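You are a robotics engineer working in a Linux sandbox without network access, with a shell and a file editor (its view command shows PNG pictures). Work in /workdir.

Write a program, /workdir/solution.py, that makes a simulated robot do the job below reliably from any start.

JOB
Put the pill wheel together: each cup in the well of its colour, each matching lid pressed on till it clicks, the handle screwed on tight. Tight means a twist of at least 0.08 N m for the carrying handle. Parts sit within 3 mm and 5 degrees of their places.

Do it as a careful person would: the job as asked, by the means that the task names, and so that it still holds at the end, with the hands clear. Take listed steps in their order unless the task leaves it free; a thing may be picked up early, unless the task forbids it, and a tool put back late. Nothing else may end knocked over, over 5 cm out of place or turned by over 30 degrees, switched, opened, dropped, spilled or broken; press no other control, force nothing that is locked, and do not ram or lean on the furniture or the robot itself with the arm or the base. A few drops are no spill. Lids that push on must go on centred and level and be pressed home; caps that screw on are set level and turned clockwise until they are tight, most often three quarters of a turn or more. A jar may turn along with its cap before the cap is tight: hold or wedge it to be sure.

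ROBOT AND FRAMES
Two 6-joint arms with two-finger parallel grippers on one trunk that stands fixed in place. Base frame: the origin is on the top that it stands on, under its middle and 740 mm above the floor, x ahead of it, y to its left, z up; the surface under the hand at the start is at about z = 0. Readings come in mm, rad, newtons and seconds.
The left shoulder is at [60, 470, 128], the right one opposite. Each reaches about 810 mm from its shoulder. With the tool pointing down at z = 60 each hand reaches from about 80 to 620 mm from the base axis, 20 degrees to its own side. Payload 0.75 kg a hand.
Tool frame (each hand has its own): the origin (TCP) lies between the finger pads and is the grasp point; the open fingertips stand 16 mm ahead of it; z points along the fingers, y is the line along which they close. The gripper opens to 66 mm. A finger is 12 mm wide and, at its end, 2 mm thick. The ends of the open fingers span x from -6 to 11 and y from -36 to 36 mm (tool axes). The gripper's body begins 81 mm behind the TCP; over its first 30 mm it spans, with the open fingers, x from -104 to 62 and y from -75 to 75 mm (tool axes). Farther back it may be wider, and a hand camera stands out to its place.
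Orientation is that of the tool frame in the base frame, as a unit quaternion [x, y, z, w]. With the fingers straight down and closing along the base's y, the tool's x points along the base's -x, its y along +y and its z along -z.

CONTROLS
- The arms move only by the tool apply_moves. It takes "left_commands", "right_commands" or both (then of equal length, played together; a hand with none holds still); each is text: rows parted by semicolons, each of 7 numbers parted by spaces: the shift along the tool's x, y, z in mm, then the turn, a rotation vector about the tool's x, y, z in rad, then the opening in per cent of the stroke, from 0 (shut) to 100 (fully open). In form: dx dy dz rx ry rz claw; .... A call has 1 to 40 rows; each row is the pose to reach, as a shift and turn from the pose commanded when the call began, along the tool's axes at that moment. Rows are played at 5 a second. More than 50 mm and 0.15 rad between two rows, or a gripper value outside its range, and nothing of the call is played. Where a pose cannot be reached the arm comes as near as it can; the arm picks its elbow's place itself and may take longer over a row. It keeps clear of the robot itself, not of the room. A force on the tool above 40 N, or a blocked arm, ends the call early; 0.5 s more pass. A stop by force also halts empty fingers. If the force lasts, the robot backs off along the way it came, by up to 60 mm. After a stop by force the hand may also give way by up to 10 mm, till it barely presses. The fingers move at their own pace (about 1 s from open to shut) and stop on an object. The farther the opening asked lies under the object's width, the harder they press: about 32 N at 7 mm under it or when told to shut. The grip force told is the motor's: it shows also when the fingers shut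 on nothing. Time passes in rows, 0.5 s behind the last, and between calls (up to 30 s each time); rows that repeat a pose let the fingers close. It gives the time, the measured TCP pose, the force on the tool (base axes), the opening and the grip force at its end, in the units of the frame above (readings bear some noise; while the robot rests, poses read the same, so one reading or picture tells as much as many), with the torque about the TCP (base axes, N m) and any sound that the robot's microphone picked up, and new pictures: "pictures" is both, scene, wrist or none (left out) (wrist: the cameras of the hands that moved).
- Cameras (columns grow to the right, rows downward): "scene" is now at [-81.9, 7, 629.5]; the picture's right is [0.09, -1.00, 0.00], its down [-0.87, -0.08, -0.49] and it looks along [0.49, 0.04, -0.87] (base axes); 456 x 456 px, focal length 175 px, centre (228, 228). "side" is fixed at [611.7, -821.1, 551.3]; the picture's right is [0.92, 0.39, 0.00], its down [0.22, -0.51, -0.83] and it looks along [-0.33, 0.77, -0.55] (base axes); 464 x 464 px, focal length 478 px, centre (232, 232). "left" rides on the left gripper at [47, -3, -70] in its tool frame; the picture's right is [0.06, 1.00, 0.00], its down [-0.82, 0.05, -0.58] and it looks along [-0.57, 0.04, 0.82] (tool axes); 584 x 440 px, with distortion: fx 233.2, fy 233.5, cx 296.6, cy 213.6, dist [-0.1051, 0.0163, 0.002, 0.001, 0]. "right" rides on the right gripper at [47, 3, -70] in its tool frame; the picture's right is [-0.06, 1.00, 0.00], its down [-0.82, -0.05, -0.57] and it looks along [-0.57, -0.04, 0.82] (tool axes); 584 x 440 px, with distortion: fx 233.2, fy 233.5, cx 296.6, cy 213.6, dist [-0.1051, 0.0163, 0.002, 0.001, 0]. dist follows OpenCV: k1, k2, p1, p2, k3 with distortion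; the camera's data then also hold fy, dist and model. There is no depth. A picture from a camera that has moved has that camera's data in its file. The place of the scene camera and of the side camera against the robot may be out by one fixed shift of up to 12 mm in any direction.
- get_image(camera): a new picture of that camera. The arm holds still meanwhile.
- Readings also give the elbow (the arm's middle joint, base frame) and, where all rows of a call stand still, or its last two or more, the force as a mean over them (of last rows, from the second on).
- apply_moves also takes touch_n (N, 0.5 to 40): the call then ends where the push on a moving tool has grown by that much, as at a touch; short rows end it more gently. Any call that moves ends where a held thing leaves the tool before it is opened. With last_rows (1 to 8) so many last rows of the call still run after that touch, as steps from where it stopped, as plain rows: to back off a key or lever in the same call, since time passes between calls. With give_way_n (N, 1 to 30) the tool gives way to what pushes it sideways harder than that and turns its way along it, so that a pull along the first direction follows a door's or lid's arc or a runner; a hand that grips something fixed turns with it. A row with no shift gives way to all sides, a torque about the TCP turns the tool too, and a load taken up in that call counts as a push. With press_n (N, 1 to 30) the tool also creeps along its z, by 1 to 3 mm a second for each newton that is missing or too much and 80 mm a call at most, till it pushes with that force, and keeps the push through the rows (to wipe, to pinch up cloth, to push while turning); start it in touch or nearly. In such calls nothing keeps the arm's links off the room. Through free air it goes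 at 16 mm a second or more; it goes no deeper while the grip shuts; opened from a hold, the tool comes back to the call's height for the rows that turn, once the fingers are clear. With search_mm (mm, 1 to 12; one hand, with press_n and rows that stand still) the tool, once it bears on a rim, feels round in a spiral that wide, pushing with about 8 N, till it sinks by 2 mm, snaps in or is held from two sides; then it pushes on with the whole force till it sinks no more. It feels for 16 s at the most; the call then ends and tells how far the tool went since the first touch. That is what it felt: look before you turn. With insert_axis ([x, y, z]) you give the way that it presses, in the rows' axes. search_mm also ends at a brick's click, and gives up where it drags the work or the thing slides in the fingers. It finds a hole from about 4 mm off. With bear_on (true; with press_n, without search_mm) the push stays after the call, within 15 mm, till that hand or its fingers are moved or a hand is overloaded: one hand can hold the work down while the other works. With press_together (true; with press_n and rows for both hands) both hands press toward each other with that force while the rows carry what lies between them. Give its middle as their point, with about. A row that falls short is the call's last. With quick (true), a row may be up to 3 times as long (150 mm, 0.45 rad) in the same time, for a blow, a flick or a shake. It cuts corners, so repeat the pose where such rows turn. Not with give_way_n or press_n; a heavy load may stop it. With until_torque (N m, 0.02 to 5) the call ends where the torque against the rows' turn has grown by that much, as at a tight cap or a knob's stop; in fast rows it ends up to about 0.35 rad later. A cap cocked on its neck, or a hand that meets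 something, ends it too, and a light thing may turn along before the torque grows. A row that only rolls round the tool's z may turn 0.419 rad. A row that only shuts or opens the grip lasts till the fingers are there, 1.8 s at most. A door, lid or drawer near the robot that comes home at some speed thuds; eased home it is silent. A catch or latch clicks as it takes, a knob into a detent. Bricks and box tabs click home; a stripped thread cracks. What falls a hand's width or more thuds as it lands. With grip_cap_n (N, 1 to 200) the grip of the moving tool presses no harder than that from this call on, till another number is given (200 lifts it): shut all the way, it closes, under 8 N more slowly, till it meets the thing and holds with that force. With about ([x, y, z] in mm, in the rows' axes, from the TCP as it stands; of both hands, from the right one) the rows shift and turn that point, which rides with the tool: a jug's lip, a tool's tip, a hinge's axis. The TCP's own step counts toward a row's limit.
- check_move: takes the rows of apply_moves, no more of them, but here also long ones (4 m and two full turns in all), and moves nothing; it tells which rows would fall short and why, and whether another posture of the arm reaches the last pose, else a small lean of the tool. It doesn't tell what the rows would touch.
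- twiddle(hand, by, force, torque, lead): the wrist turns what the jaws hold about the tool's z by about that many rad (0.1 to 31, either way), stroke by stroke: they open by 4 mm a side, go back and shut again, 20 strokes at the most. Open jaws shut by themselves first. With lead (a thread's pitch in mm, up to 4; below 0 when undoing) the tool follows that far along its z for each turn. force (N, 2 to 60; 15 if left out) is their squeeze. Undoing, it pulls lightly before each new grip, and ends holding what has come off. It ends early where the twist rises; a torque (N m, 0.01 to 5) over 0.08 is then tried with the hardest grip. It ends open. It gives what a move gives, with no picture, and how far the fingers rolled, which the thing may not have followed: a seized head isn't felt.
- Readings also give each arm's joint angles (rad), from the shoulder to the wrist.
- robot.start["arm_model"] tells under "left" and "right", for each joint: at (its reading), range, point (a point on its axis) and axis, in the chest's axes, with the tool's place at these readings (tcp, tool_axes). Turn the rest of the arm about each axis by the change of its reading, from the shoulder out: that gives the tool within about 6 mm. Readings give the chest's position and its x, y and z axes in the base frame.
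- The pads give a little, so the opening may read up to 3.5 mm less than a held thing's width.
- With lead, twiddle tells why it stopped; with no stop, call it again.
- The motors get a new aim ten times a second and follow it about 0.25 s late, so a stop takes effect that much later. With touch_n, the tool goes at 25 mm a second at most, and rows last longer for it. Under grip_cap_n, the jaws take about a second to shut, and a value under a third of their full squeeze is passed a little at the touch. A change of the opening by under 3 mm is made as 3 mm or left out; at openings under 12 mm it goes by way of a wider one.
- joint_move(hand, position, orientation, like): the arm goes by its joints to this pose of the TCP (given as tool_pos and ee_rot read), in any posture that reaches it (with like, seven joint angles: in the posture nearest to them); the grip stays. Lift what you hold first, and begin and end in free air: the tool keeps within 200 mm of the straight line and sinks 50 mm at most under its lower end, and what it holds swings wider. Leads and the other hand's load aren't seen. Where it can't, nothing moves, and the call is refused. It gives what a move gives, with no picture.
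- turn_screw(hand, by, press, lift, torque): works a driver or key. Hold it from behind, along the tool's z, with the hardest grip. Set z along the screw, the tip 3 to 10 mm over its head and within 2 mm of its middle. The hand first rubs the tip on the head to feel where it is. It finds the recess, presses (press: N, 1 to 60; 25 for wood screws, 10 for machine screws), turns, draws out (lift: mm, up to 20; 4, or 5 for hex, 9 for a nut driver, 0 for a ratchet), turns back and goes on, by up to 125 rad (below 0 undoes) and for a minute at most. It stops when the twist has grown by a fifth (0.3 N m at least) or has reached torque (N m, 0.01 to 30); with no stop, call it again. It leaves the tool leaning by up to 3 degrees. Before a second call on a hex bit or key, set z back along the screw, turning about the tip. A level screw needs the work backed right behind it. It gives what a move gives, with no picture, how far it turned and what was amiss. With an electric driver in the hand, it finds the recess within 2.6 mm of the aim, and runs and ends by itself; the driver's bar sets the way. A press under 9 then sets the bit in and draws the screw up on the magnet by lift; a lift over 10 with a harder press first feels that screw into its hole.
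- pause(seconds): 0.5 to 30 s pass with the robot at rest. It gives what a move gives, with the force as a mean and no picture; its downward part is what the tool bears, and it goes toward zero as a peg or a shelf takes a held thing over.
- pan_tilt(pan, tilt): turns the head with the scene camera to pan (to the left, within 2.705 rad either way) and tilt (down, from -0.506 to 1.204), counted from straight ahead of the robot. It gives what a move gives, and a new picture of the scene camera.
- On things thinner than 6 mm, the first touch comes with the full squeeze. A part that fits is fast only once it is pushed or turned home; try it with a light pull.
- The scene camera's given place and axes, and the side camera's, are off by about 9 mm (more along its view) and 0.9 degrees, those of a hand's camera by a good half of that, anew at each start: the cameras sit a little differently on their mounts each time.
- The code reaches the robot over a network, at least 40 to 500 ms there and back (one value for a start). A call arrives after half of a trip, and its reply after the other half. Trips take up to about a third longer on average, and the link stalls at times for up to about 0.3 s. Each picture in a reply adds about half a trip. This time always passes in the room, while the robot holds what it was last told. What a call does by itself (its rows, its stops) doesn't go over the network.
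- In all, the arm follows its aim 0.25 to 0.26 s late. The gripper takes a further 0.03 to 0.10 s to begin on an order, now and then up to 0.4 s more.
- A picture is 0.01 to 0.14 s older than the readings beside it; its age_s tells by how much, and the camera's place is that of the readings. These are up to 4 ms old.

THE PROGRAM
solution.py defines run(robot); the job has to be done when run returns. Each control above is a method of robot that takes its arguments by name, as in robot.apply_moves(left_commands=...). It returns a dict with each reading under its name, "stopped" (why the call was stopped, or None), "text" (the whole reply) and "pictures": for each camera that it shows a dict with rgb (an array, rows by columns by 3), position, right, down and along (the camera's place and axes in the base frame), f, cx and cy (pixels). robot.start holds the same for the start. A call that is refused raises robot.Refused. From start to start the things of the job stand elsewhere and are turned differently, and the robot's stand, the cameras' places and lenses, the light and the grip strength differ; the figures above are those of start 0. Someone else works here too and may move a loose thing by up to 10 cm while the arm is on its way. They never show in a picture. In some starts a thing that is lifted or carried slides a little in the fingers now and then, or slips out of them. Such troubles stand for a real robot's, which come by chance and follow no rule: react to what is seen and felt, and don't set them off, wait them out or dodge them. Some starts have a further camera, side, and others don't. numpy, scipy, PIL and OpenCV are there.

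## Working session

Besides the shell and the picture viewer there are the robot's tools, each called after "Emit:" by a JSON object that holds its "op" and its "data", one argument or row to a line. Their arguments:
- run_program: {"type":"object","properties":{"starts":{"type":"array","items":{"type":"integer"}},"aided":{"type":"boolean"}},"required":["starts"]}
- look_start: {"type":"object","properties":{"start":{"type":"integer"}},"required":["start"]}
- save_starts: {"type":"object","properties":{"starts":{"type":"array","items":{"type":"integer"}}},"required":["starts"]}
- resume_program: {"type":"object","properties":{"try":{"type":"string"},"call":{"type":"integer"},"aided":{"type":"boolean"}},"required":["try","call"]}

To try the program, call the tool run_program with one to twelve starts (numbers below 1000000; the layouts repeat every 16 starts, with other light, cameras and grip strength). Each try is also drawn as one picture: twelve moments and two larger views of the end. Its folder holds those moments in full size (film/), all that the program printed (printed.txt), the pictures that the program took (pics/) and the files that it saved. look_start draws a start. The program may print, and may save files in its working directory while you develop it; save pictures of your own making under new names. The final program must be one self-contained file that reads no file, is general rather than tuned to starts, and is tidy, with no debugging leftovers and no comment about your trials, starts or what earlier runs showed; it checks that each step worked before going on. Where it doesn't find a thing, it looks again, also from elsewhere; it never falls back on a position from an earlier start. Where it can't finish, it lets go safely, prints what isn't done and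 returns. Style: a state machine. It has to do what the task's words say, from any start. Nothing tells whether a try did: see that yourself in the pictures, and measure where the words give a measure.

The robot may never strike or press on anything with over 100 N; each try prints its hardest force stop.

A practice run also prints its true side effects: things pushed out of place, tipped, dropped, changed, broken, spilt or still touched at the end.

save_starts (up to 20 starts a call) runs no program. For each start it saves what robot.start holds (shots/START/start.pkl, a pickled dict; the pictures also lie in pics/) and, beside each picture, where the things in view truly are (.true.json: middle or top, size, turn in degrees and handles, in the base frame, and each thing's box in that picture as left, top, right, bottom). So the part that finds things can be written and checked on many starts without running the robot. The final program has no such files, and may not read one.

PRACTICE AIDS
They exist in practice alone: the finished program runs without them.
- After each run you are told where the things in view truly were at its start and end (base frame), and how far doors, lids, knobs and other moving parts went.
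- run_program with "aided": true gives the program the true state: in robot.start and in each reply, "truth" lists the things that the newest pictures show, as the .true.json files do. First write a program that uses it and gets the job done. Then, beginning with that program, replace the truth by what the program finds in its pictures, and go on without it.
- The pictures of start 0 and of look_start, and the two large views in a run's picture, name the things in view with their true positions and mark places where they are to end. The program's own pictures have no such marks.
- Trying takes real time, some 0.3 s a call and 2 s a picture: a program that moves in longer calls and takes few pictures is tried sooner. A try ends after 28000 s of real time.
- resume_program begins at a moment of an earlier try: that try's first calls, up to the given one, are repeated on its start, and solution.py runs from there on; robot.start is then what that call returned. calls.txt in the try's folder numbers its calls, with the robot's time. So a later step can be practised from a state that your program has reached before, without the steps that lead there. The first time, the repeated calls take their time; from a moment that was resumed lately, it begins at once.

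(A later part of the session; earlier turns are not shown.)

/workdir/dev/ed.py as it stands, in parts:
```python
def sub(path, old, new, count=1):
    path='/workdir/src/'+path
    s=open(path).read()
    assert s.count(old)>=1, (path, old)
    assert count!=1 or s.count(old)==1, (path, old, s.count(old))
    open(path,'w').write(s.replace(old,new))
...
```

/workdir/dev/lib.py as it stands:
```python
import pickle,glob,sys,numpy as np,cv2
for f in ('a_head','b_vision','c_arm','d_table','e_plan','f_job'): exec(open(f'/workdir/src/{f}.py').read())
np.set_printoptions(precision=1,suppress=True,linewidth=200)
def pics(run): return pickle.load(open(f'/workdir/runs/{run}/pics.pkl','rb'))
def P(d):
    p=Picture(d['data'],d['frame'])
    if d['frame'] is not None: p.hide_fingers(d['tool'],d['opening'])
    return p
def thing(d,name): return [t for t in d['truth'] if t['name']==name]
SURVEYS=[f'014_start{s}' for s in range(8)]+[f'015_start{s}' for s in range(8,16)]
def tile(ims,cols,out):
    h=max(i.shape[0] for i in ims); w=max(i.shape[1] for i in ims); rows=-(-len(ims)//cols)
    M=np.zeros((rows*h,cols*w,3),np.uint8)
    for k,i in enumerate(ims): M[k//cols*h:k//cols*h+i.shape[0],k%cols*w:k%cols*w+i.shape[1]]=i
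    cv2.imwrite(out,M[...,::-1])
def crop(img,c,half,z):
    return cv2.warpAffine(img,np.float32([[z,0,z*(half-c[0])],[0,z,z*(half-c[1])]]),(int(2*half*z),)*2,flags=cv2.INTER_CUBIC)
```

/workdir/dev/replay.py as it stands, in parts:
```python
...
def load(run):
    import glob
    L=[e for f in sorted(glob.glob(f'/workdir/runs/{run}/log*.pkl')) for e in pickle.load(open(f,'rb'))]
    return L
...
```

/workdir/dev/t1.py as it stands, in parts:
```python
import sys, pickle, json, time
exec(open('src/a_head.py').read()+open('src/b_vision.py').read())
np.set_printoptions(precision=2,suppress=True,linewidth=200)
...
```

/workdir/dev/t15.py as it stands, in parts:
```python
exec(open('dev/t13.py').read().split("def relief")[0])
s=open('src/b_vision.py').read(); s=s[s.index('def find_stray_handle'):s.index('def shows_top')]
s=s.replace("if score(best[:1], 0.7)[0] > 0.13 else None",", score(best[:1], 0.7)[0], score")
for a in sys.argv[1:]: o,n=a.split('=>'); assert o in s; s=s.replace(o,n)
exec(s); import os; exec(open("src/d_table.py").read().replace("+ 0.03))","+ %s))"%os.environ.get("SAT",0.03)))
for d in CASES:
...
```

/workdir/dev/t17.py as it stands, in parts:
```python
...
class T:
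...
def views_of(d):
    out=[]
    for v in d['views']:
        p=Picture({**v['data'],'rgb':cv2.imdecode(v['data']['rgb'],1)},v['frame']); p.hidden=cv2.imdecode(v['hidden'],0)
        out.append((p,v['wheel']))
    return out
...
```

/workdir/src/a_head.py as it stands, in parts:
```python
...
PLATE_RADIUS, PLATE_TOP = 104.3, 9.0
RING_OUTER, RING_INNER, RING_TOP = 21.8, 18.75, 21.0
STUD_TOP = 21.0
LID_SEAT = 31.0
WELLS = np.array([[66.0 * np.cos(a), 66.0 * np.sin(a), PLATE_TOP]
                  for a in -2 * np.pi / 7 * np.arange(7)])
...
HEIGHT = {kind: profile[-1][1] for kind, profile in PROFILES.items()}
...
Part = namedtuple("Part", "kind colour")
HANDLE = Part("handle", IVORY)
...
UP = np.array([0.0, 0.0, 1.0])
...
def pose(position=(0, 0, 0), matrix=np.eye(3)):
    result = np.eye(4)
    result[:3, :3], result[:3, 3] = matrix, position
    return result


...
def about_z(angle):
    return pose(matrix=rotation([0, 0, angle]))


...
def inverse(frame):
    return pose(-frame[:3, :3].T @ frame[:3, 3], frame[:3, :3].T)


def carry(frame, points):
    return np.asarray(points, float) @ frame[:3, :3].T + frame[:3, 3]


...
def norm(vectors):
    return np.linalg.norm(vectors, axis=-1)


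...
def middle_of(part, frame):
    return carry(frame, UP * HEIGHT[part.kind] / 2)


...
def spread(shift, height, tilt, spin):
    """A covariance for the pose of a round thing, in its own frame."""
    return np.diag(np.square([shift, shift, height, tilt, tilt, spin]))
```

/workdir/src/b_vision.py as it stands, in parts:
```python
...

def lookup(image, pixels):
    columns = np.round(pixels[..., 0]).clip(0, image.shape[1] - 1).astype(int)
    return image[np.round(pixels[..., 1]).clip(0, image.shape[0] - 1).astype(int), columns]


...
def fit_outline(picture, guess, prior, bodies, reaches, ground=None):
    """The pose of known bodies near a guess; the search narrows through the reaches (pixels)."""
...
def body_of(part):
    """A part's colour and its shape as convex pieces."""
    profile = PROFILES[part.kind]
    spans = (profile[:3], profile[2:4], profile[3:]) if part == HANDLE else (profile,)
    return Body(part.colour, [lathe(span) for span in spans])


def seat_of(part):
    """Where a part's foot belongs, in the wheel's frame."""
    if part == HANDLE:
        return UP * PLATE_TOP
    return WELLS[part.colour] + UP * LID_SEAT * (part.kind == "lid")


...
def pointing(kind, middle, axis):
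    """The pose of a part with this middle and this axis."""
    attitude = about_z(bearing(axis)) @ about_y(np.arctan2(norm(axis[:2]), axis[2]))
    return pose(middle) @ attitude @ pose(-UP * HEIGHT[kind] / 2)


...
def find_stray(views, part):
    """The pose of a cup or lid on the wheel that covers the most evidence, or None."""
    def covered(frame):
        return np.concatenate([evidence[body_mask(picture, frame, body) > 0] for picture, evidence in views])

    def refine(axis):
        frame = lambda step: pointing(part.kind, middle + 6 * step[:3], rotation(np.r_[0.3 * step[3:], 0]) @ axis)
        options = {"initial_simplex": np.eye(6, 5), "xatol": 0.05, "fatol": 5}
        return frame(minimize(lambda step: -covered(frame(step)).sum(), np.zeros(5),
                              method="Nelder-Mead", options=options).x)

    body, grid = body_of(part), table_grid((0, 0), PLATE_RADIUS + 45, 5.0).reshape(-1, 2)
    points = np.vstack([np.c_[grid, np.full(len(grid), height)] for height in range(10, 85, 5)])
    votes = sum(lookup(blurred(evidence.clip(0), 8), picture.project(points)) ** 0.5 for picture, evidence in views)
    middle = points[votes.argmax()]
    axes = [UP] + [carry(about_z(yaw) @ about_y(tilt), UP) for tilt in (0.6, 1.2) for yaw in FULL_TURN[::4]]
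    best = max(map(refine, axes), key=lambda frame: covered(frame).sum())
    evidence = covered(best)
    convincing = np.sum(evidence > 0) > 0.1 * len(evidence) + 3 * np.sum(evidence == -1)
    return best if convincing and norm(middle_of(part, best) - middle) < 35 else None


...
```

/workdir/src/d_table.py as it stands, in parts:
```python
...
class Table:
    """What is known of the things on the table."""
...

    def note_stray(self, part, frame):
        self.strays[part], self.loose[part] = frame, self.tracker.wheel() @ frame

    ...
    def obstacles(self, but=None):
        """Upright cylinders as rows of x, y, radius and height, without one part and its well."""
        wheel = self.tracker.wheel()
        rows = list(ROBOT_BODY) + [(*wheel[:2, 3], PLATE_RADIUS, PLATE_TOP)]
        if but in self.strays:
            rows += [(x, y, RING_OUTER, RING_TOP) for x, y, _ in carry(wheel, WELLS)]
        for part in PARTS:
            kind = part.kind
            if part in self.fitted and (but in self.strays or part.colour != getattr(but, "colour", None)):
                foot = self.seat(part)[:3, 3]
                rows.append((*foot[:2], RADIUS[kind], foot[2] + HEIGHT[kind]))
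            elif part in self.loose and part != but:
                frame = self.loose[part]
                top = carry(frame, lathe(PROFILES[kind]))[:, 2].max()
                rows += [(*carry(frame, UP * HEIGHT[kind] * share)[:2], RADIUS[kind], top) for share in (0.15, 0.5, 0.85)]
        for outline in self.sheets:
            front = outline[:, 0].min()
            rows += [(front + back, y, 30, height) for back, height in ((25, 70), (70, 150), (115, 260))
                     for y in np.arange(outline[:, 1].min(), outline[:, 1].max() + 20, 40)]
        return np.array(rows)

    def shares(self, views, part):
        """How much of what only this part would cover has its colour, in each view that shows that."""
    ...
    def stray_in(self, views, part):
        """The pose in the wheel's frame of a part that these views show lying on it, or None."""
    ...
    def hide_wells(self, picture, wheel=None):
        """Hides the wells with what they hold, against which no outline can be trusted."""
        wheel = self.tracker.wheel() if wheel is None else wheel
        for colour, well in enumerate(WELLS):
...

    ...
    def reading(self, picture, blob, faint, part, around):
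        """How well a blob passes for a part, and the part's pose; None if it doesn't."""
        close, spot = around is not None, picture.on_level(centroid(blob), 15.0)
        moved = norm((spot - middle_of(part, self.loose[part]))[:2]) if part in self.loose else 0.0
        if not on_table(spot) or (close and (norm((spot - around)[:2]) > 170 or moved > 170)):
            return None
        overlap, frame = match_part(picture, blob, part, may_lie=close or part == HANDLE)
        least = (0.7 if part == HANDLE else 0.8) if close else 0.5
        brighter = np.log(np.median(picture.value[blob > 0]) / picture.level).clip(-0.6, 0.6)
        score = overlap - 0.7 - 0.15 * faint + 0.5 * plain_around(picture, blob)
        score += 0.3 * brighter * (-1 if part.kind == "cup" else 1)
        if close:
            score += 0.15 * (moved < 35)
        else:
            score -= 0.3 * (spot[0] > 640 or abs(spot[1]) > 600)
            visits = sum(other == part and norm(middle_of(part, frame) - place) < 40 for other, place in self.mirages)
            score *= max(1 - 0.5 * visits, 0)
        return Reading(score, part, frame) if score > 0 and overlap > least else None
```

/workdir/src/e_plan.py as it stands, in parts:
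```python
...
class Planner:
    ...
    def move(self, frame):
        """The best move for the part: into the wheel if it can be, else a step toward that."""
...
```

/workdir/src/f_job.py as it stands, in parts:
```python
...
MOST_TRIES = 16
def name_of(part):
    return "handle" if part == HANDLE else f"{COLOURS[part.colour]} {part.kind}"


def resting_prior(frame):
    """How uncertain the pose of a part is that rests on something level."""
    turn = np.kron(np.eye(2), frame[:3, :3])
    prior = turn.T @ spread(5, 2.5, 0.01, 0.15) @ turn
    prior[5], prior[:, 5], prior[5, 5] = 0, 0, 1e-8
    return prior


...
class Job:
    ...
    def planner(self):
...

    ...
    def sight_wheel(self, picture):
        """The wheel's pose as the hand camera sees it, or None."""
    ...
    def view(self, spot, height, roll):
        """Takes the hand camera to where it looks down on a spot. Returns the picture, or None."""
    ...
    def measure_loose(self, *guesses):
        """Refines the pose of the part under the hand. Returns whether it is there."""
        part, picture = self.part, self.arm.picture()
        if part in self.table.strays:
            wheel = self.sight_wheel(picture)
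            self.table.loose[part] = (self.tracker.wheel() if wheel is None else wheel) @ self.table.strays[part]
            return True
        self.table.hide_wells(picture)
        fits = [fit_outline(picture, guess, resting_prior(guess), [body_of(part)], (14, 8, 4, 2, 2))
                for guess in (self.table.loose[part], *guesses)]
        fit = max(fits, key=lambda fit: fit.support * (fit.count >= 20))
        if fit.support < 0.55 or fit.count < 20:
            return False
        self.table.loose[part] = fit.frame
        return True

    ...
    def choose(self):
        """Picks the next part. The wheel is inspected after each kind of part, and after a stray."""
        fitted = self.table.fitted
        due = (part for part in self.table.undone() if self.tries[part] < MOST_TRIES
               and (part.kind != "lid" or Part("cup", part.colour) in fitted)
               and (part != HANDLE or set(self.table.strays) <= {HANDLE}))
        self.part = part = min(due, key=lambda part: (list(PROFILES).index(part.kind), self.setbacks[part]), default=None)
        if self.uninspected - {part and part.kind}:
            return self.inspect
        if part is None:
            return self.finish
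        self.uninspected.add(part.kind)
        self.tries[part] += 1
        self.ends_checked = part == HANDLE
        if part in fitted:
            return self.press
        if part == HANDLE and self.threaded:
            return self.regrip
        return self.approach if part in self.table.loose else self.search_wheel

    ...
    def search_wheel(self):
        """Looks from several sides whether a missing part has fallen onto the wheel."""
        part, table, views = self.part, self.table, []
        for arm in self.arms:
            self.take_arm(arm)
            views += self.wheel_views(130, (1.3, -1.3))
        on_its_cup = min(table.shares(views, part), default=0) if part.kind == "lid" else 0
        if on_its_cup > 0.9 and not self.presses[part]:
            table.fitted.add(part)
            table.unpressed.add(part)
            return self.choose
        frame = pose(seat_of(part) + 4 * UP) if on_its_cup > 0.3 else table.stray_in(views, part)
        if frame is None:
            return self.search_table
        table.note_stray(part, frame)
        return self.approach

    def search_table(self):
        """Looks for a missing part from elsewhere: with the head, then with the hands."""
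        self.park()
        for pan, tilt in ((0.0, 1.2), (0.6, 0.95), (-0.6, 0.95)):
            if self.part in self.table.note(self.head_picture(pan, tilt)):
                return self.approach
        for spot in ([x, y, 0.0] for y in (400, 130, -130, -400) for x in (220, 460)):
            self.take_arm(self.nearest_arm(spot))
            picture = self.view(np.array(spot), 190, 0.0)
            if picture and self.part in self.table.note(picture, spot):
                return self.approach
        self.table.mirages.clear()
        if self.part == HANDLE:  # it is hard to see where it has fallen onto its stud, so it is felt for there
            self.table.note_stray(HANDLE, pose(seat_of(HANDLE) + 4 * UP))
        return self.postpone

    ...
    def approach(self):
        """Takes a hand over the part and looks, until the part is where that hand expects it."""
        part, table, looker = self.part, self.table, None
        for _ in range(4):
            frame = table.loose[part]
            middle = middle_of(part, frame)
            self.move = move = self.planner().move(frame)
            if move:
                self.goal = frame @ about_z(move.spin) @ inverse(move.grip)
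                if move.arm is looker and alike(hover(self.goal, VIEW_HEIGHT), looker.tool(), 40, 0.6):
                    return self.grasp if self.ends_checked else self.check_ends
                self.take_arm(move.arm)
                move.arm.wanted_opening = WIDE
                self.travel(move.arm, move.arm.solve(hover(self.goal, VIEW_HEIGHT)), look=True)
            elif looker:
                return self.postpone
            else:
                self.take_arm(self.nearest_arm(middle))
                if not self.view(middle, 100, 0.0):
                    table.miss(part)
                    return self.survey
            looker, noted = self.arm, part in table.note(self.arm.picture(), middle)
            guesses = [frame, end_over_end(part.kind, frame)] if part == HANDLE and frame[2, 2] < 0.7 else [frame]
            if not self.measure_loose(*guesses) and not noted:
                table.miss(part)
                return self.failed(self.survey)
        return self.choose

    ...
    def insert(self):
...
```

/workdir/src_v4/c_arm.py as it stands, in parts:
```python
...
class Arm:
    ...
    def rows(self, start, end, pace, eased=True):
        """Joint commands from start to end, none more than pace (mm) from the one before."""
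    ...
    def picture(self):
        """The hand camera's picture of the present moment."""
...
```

```bash
cd /workdir && cat > dev/t18.py <<'EOF'
"""does an outline fit sharpen stray poses?"""
import sys; sys.path.insert(0,'dev')
from t17 import *
NAME={'cup':'pill cup','lid':'pill cup lid','handle':'carrying handle'}
def truth(d,part,near):
    for v in d['views']:
        w=[t for t in v['truth'] if t['name']=='pill wheel']
        if not w: continue
        W=pose([*w[0]['centre'][:2],0])@about_z(np.radians(w[0]['yaw']-90))
        ts=[(carry(inverse(W),t['centre']),t['tilt']) for t in v['truth'] if t['name']==NAME[part.kind]]
        t=min(ts,key=lambda t:norm(t[0]-near),default=None)
        if t and norm(t[0]-near)<25: return t
def err(part,f,t):
    tilt=np.degrees(np.arccos(abs(f[2,2]))); return middle_of(part,f)-t[0], tilt-min(t[1],180-t[1])
def sharpen(table,part,frame,prior,p,w):
    table.hide_wells(p,w)
    fit=fit_outline(p,w@frame,prior,[body_of(part)],(8,4,2,2))
    return fit
if __name__=='__main__':
  E={k:[] for k in NAME}; last=None
  for f in sorted(glob.glob('dev/near_*.pkl')):
    for d in pickle.load(open(f,'rb')):
        part=Part(*d['part']); t=truth(d,part,middle_of(part,d['stray']))
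        if t is None or (last is not None and norm(last-t[0])<3): continue
        last=t[0]
        tb=Table(T(d['views'][0]['wheel'])); tb.fitted={Part(*p) for p in d['fitted']}
        views=views_of(d); fr=d['stray']; prior=spread(4,4,0.25,1e-4); txt=''; e0=err(part,fr,t)
        for v,(p,w) in zip(d['views'],views):
            if v['kind']!='far': continue
            fit=sharpen(tb,part,fr,prior,p,w); ok=fit.support>0.7 and fit.count>=12
            txt+=' %.2f/%d'%(fit.support,fit.count)
            if ok: fr=inverse(w)@fit.frame; prior=fit.covariance+spread(0.5,0.5,0.03,1e-4)
        e1=err(part,fr,t); E[part.kind].append([norm(e0[0]),abs(e0[1]),norm(e1[0]),abs(e1[1])])
        print(f[-6:-4],d['call'],name_of(part),'tt',t[1],e0[0],'%.0f ->'%e0[1],e1[0],'%.0f'%e1[1],txt)
  for k,e in E.items(): print(k,len(e),np.mean(e,0),np.max(e,0))
EOF
python3 dev/t18.py
```

```text
71 27 red cup tt 0 [-0.3 -0.7 -0.3] 1 -> [-0.5 -0.4 -0.5] 1  0.00/0 1.00/6 1.00/14 0.00/0
71 85 orange cup tt 59 [-0.5  0.5  1.5] 1 -> [ 0.4 -0.8 -1.8] 0  1.00/24 1.00/33 1.00/27 1.00/10
71 145 yellow cup tt 27 [0.2 0.2 1.6] -1 -> [-0.3 -1.3 -1.5] 1  1.00/11 0.00/0 1.00/27 1.00/26
71 203 green cup tt 0 [0.8 0.5 0.8] 5 -> [-0.3 -0.5 -0.9] 0  1.00/21 0.00/0 1.00/20 1.00/19
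71 261 teal cup tt 18 [-0.3 -0.3  0.2] -1 -> [-2.   0.2 -2.5] -0  1.00/25 0.91/30 0.00/0 1.00/13
71 320 blue cup tt 26 [-0.2 -0.3 -0.5] -1 -> [-0.7  0.8 -3.1] -3  1.00/31 1.00/27 1.00/7 0.94/30
71 381 purple cup tt 30 [-0.1 -0.2 -1.1] -2 -> [ 0.9  0.3 -3. ] -1  0.00/0 1.00/26 1.00/30 0.00/0
72 27 red cup tt 0 [-1.6  0.5  1.6] 3 -> [ 0.2 -0.  -1.3] 1  1.00/26 0.00/0 1.00/10 1.00/25
72 95 orange cup tt 0 [-0.4  0.9  2.1] 5 -> [ 0.4 -0.2 -0.5] 2  1.00/21 0.00/0 1.00/23 1.00/16
72 154 yellow cup tt 0 [0.7 0.1 1.3] 2 -> [ 0.7 -0.9 -1.1] 1  1.00/22 1.00/27 1.00/28 1.00/20
72 214 green cup tt 62 [ 0.3 -0.7  0.6] -3 -> [ 0.  -1.5 -1.5] -2  1.00/43 1.00/31 1.00/12 1.00/28
72 279 teal cup tt 70 [-0.5 -0.8 -0.6] 2 -> [-0.3 -1.3 -2.6] 4  1.00/10 1.00/25 0.94/34 0.96/25
72 342 blue cup tt 0 [-0.1 -0.4 -0.8] 1 -> [-0.1 -0.7 -0.6] 1  0.00/0 1.00/6 1.00/14 1.00/7
72 400 purple cup tt 0 [ 0.2 -0.2 -0.5] 1 -> [ 0.8 -0.2 -0.8] 1  1.00/23 1.00/30 1.00/19 1.00/11
72 489 red lid tt 163 [ 0.8 -1.   0.7] -4 -> [ 0.3 -0.9  0.8] -0  0.96/24 1.00/41 1.00/19 0.00/0
72 521 red lid tt 90 [ 2.4  0.  -0.4] -9 -> [ 1.  -0.4 -0.7] -0  0.00/0 1.00/34 1.00/33 0.00/0
73 27 red cup tt 17 [ 0.3 -0.5 -1.4] -1 -> [ 0.3 -0.5 -1.4] -1  0.00/0 0.00/0 1.00/9 0.00/0
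73 85 orange cup tt 0 [-3.6  1.1  3. ] 12 -> [-1.9  0.1  0.4] 6  1.00/17 1.00/25 1.00/20 1.00/8
73 144 yellow cup tt 60 [0.2 1.4 1.6] 3 -> [-0.3 -0.1 -1.4] -1  1.00/41 1.00/24 1.00/24 1.00/30
73 208 green cup tt 0 [-0.9  0.2 -0.1] 2 -> [-1.4  0.  -1.1] 3  1.00/17 0.00/0 1.00/25 1.00/20
73 266 teal cup tt 44 [ 0.9 -0.6  0.7] -3 -> [ 0.  -0.3 -1.2] -1  1.00/29 1.00/14 1.00/11 1.00/29
73 325 blue cup tt 27 [-0.2 -0.3 -0.3] -3 -> [-0.7  0.4 -2.2] -1  1.00/29 1.00/28 0.00/0 1.00/26
73 386 purple cup tt 0 [ 0.1  0.5 -0.8] 2 -> [ 0.1  0.5 -1.3] 2  1.00/6 1.00/21 1.00/25 1.00/25
73 453 red lid tt 164 [0.1 2.5 5.6] 1 -> [-0.3  0.2  1.9] 1  1.00/56 0.00/0 1.00/25 1.00/36
75 207 orange lid tt 162 [0.7 1.6 7. ] 13 -> [-0.6  1.2  2.8] 17  0.89/32 0.78/32 1.00/37 1.00/34
75 576 purple lid tt 180 [-0.4  0.4  1.6] 13 -> [0.  0.5 1.7] 9  1.00/54 1.00/44 1.00/37 1.00/48
75 699 handle tt 26 [-0.5 -0.1  0.5] -2 -> [-0.5 -0.3 -0.5] -2  0.79/46 0.86/50 0.73/40 0.85/53
76 184 red lid tt 164 [-0.8 -0.3  2.7] -2 -> [0.2 0.2 0.7] -0  0.00/0 1.00/21 1.00/42 0.00/0
76 487 purple lid tt 21 [ 4.9  1.3 -0.5] -21 -> [ 4.9  1.3 -0.5] -21  0.00/0 0.00/0 0.00/0 0.00/0
77 277 green lid tt 90 [-3.5  2.5  0.8] -18 -> [-3.5  1.6  0.4] -13  0.00/0 0.00/0 0.86/12 0.92/12
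77 405 teal lid tt 166 [-0.3  1.2  1.8] 0 -> [-0.5  1.   0.9] 1  1.00/20 0.00/0 0.00/0 1.00/30
77 431 teal cup tt 0 [ 0.1  1.1 -0.7] 2 -> [-0.6  1.1 -1.9] 1  0.00/0 1.00/27 0.00/0 1.00/21
77 819 blue lid tt 154 [ 3.  -4.   3.8] 1 -> [ 2.4 -1.8  1.9] 1  0.80/32 0.00/0 0.00/0 0.80/43
78 170 red lid tt 90 [-1.3  0.3  4. ] -0 -> [-0.7 -0.3  0.7] -3  1.00/24 0.85/23 0.89/17 0.86/18
78 633 handle tt 40 [ 0.6 -0.3  1.1] -0 -> [ 0.2  0.4 -0.7] -0  0.82/49 0.63/47 0.89/40 0.74/43
80 280 green lid tt 163 [-0.2  0.3  2.9] -3 -> [-0.2  0.1  1.2] -3  1.00/65 0.85/47 0.93/42 0.60/26
80 399 teal lid tt 155 [ 0.1 -0.   3.1] 3 -> [ 0.6 -0.4  1.3] 1  0.00/0 1.00/17 0.00/0 1.00/47
80 503 blue lid tt 157 [0.1 1.1 0.9] 3 -> [0.7 0.6 0.3] -2  1.00/63 0.92/57 0.95/59 0.85/53
80 611 purple lid tt 90 [-0.4  1.5 -0.2] -3 -> [ 0.8 -0.5 -0.6] -2  1.00/12 0.75/6 0.75/12 0.77/10
80 738 handle tt 21 [-0.7 -0.1  0.6] -1 -> [-0.3  0.1  0.1] -0  0.85/47 0.92/59 0.94/59 0.95/71
80 758 handle tt 92 [-1.1 -3.7  0.5] 0 -> [-0.2 -0.  -5.3] -1  0.73/41 0.71/15 0.72/26 0.72/36
81 182 red lid tt 180 [0.1 1.2 4.9] 23 -> [-0.2  0.9  1.4] 19  1.00/42 1.00/40 0.89/34 1.00/50
81 213 red lid tt 180 [-0.7 -0.4  5.5] 19 -> [-0.8 -0.4  1.1] 12  1.00/48 0.95/41 0.71/29 1.00/54
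81 229 red lid tt 180 [0.4 0.2 4.7] 19 -> [ 0.8 -0.3  2.2] 12  1.00/41 0.95/37 0.50/16 0.98/46
81 261 red lid tt 180 [-1.1  0.   6. ] 15 -> [-1.   0.4  0.7] 20  1.00/45 0.96/44 1.00/55
81 276 red lid tt 180 [-0.1 -0.7  6.9] 21 -> [ 0.2 -0.8  2. ] 13  1.00/40 0.96/46
81 333 red lid tt 180 [-0.6  0.4  6.3] 21 -> [-0.3  0.4  1.9] 12  1.00/48 1.00/51
81 359 red lid tt 180 [0.  0.2 5.6] 20 -> [0.3 0.1 2.2] 13  1.00/42 0.96/46
81 585 blue lid tt 23 [ 6.4 -1.3 -0.5] -23 -> [ 6.4 -1.3 -0.5] -23  0.00/0 0.00/0
83 310 teal lid tt 90 [1.6 2.6 4.9] -5 -> [-0.4  1.7  0.9] -4  0.67/6 0.00/0 0.93/14 1.00/14
83 401 blue lid tt 164 [ 0.8 -0.2  3.7] 5 -> [ 0.9 -0.7  2.3] 2  1.00/24 0.00/0 0.00/0 1.00/23
cup 22 [1.4 2.6 1.8 1.6] [ 4.8 12.2  3.3  5.8]
lid 25 [ 4.4 10.7  2.2  8.2] [ 7.2 23.4  6.6 23. ]
handle 4 [1.7 0.9 1.8 0.8] [3.9 2.  5.3 1.9]
```

```bash
cd /workdir && python3 - <<'EOF'
import sys; sys.path.insert(0,'dev')
from ed import *
# remote sightings
sub('b_vision.py','''def lookup(image, pixels):''','''def remote(point):
    """Whether a place is so near the table's edge that other things may stand there."""
    return point[0] > 630 or abs(point[1]) > 600


def lookup(image, pixels):''')
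sub('d_table.py','''0.3 * (spot[0] > 640 or abs(spot[1]) > 600)''','''0.3 * remote(spot)''')
sub('f_job.py','''            self.move = move = self.planner().move(frame)
''','''            look_from_afar = remote(middle) and not looker
            self.move = move = None if look_from_afar else self.planner().move(frame)
''')
sub('f_job.py','''self.view(middle, 100, 0.0)''','''self.view(middle, 135, 0.0)''')
# lids on the plate
sub('b_vision.py','''    return best if convincing and norm(middle_of(part, best) - middle) < 35 else None
''','''    if not convincing or norm(middle_of(part, best) - middle) > 35:
        return None
    return settled_lid(middle_of(part, best), best[:3, 2]) if part.kind == "lid" else best


def settled_lid(middle, axis):
    """The pose of a lid on the plate, where it seems too high because its side mirrors the white."""
    x, y, z = middle - 3 * UP
    level = PLATE_TOP + HEIGHT["lid"] / 2
    if np.hypot(x, y) < 40 and z < level + 4.5:
        return pointing("lid", [x, y, level], UP)
    return pointing("lid", [x, y, z], axis)
''')
sub('d_table.py','''            rows += [(x, y, RING_OUTER, RING_TOP) for x, y, _ in carry(wheel, WELLS)]
''','''            rows += [(x, y, RING_OUTER, RING_TOP) for x, y, _ in carry(wheel, WELLS)]
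            rows.append((*wheel[:2, 3], STUD_RADIUS, STUD_TOP))
''')
sub('a_head.py','STUD_TOP = 21.0','STUD_RADIUS, STUD_TOP = 4.0, 21.0')
sub('f_job.py','''def resting_prior(frame):
    """How uncertain the pose of a part is that rests on something level."""
    turn = np.kron(np.eye(2), frame[:3, :3])
    prior = turn.T @ spread(5, 2.5, 0.01, 0.15) @ turn''','''def resting_prior(frame, wheel):
    """How uncertain the pose of a part on the table is; next to the wheel it may lean on the plate."""
    turn = np.kron(np.eye(2), frame[:3, :3])
    tilt = 0.2 if norm((frame - wheel)[:2, 3]) < PLATE_RADIUS + 22 else 0.01
    prior = turn.T @ spread(5, 2.5, tilt, 0.15) @ turn''')
sub('f_job.py','''        part, picture = self.part, self.arm.picture()
        if part in self.table.strays:
            wheel = self.sight_wheel(picture)
            self.table.loose[part] = (self.tracker.wheel() if wheel is None else wheel) @ self.table.strays[part]
            return True
        self.table.hide_wells(picture)
        fits = [fit_outline(picture, guess, resting_prior(guess), [body_of(part)], (14, 8, 4, 2, 2))
                for guess in (self.table.loose[part], *guesses)]
        fit = max(fits, key=lambda fit: fit.support * (fit.count >= 20))
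        if fit.support < 0.55 or fit.count < 20:
            return False
        self.table.loose[part] = fit.frame
''','''        part, table, picture, wheel = self.part, self.table, self.arm.picture(), self.tracker.wheel()
        if part in table.strays:
            seen = self.sight_wheel(picture)
            table.loose[part] = (wheel if seen is None else seen) @ table.strays[part]
            return True
        table.hide_wells(picture)
        fits = [fit_outline(picture, guess, resting_prior(guess, wheel), [body_of(part)], (14, 8, 4, 2, 2))
                for guess in (table.loose[part], *guesses)]
        fit = max(fits, key=lambda fit: fit.support * (fit.count >= 20))
        if fit.support < 0.55 or fit.count < 20:
            return False
        table.loose[part] = fit.frame
''')
sub('f_job.py','''        on_its_cup = min(table.shares(views, part), default=0) if part.kind == "lid" else 0
        if on_its_cup > 0.9 and not self.presses[part]:
            table.fitted.add(part)
            table.unpressed.add(part)
            return self.choose
        frame = pose(seat_of(part) + 4 * UP) if on_its_cup > 0.3 else table.stray_in(views, part)
        if frame is None:
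            return self.search_table
        table.note_stray(part, frame)
''','''        in_place = 0 if part == HANDLE else min(table.shares(views, part), default=0)
        if part.kind == "lid" and in_place > 0.9 and not self.presses[part]:
            table.fitted.add(part)
            table.unpressed.add(part)
            return self.choose
        frame = table.stray_in(views, part)
        if frame is None and in_place < 0.3:
            return self.search_table
        table.note_stray(part, frame)
''')
sub('d_table.py','''    def note_stray(self, part, frame):
''','''    def note_stray(self, part, frame=None):
        """Notes a part that has fallen onto the wheel; without a pose, just above its own place."""
        frame = pose(seat_of(part) + 4 * UP) if frame is None else frame
''')
sub('f_job.py','''self.table.note_stray(HANDLE, pose(seat_of(HANDLE) + 4 * UP))''','''self.table.note_stray(HANDLE)''')
sub('f_job.py','''if self.tries[part] < MOST_TRIES
               and''','''if self.tries[part] < MOST_TRIES + 6 * (part in fitted)
               and''')
EOF
dev/build.sh
```

```text
2154 solution.py
```

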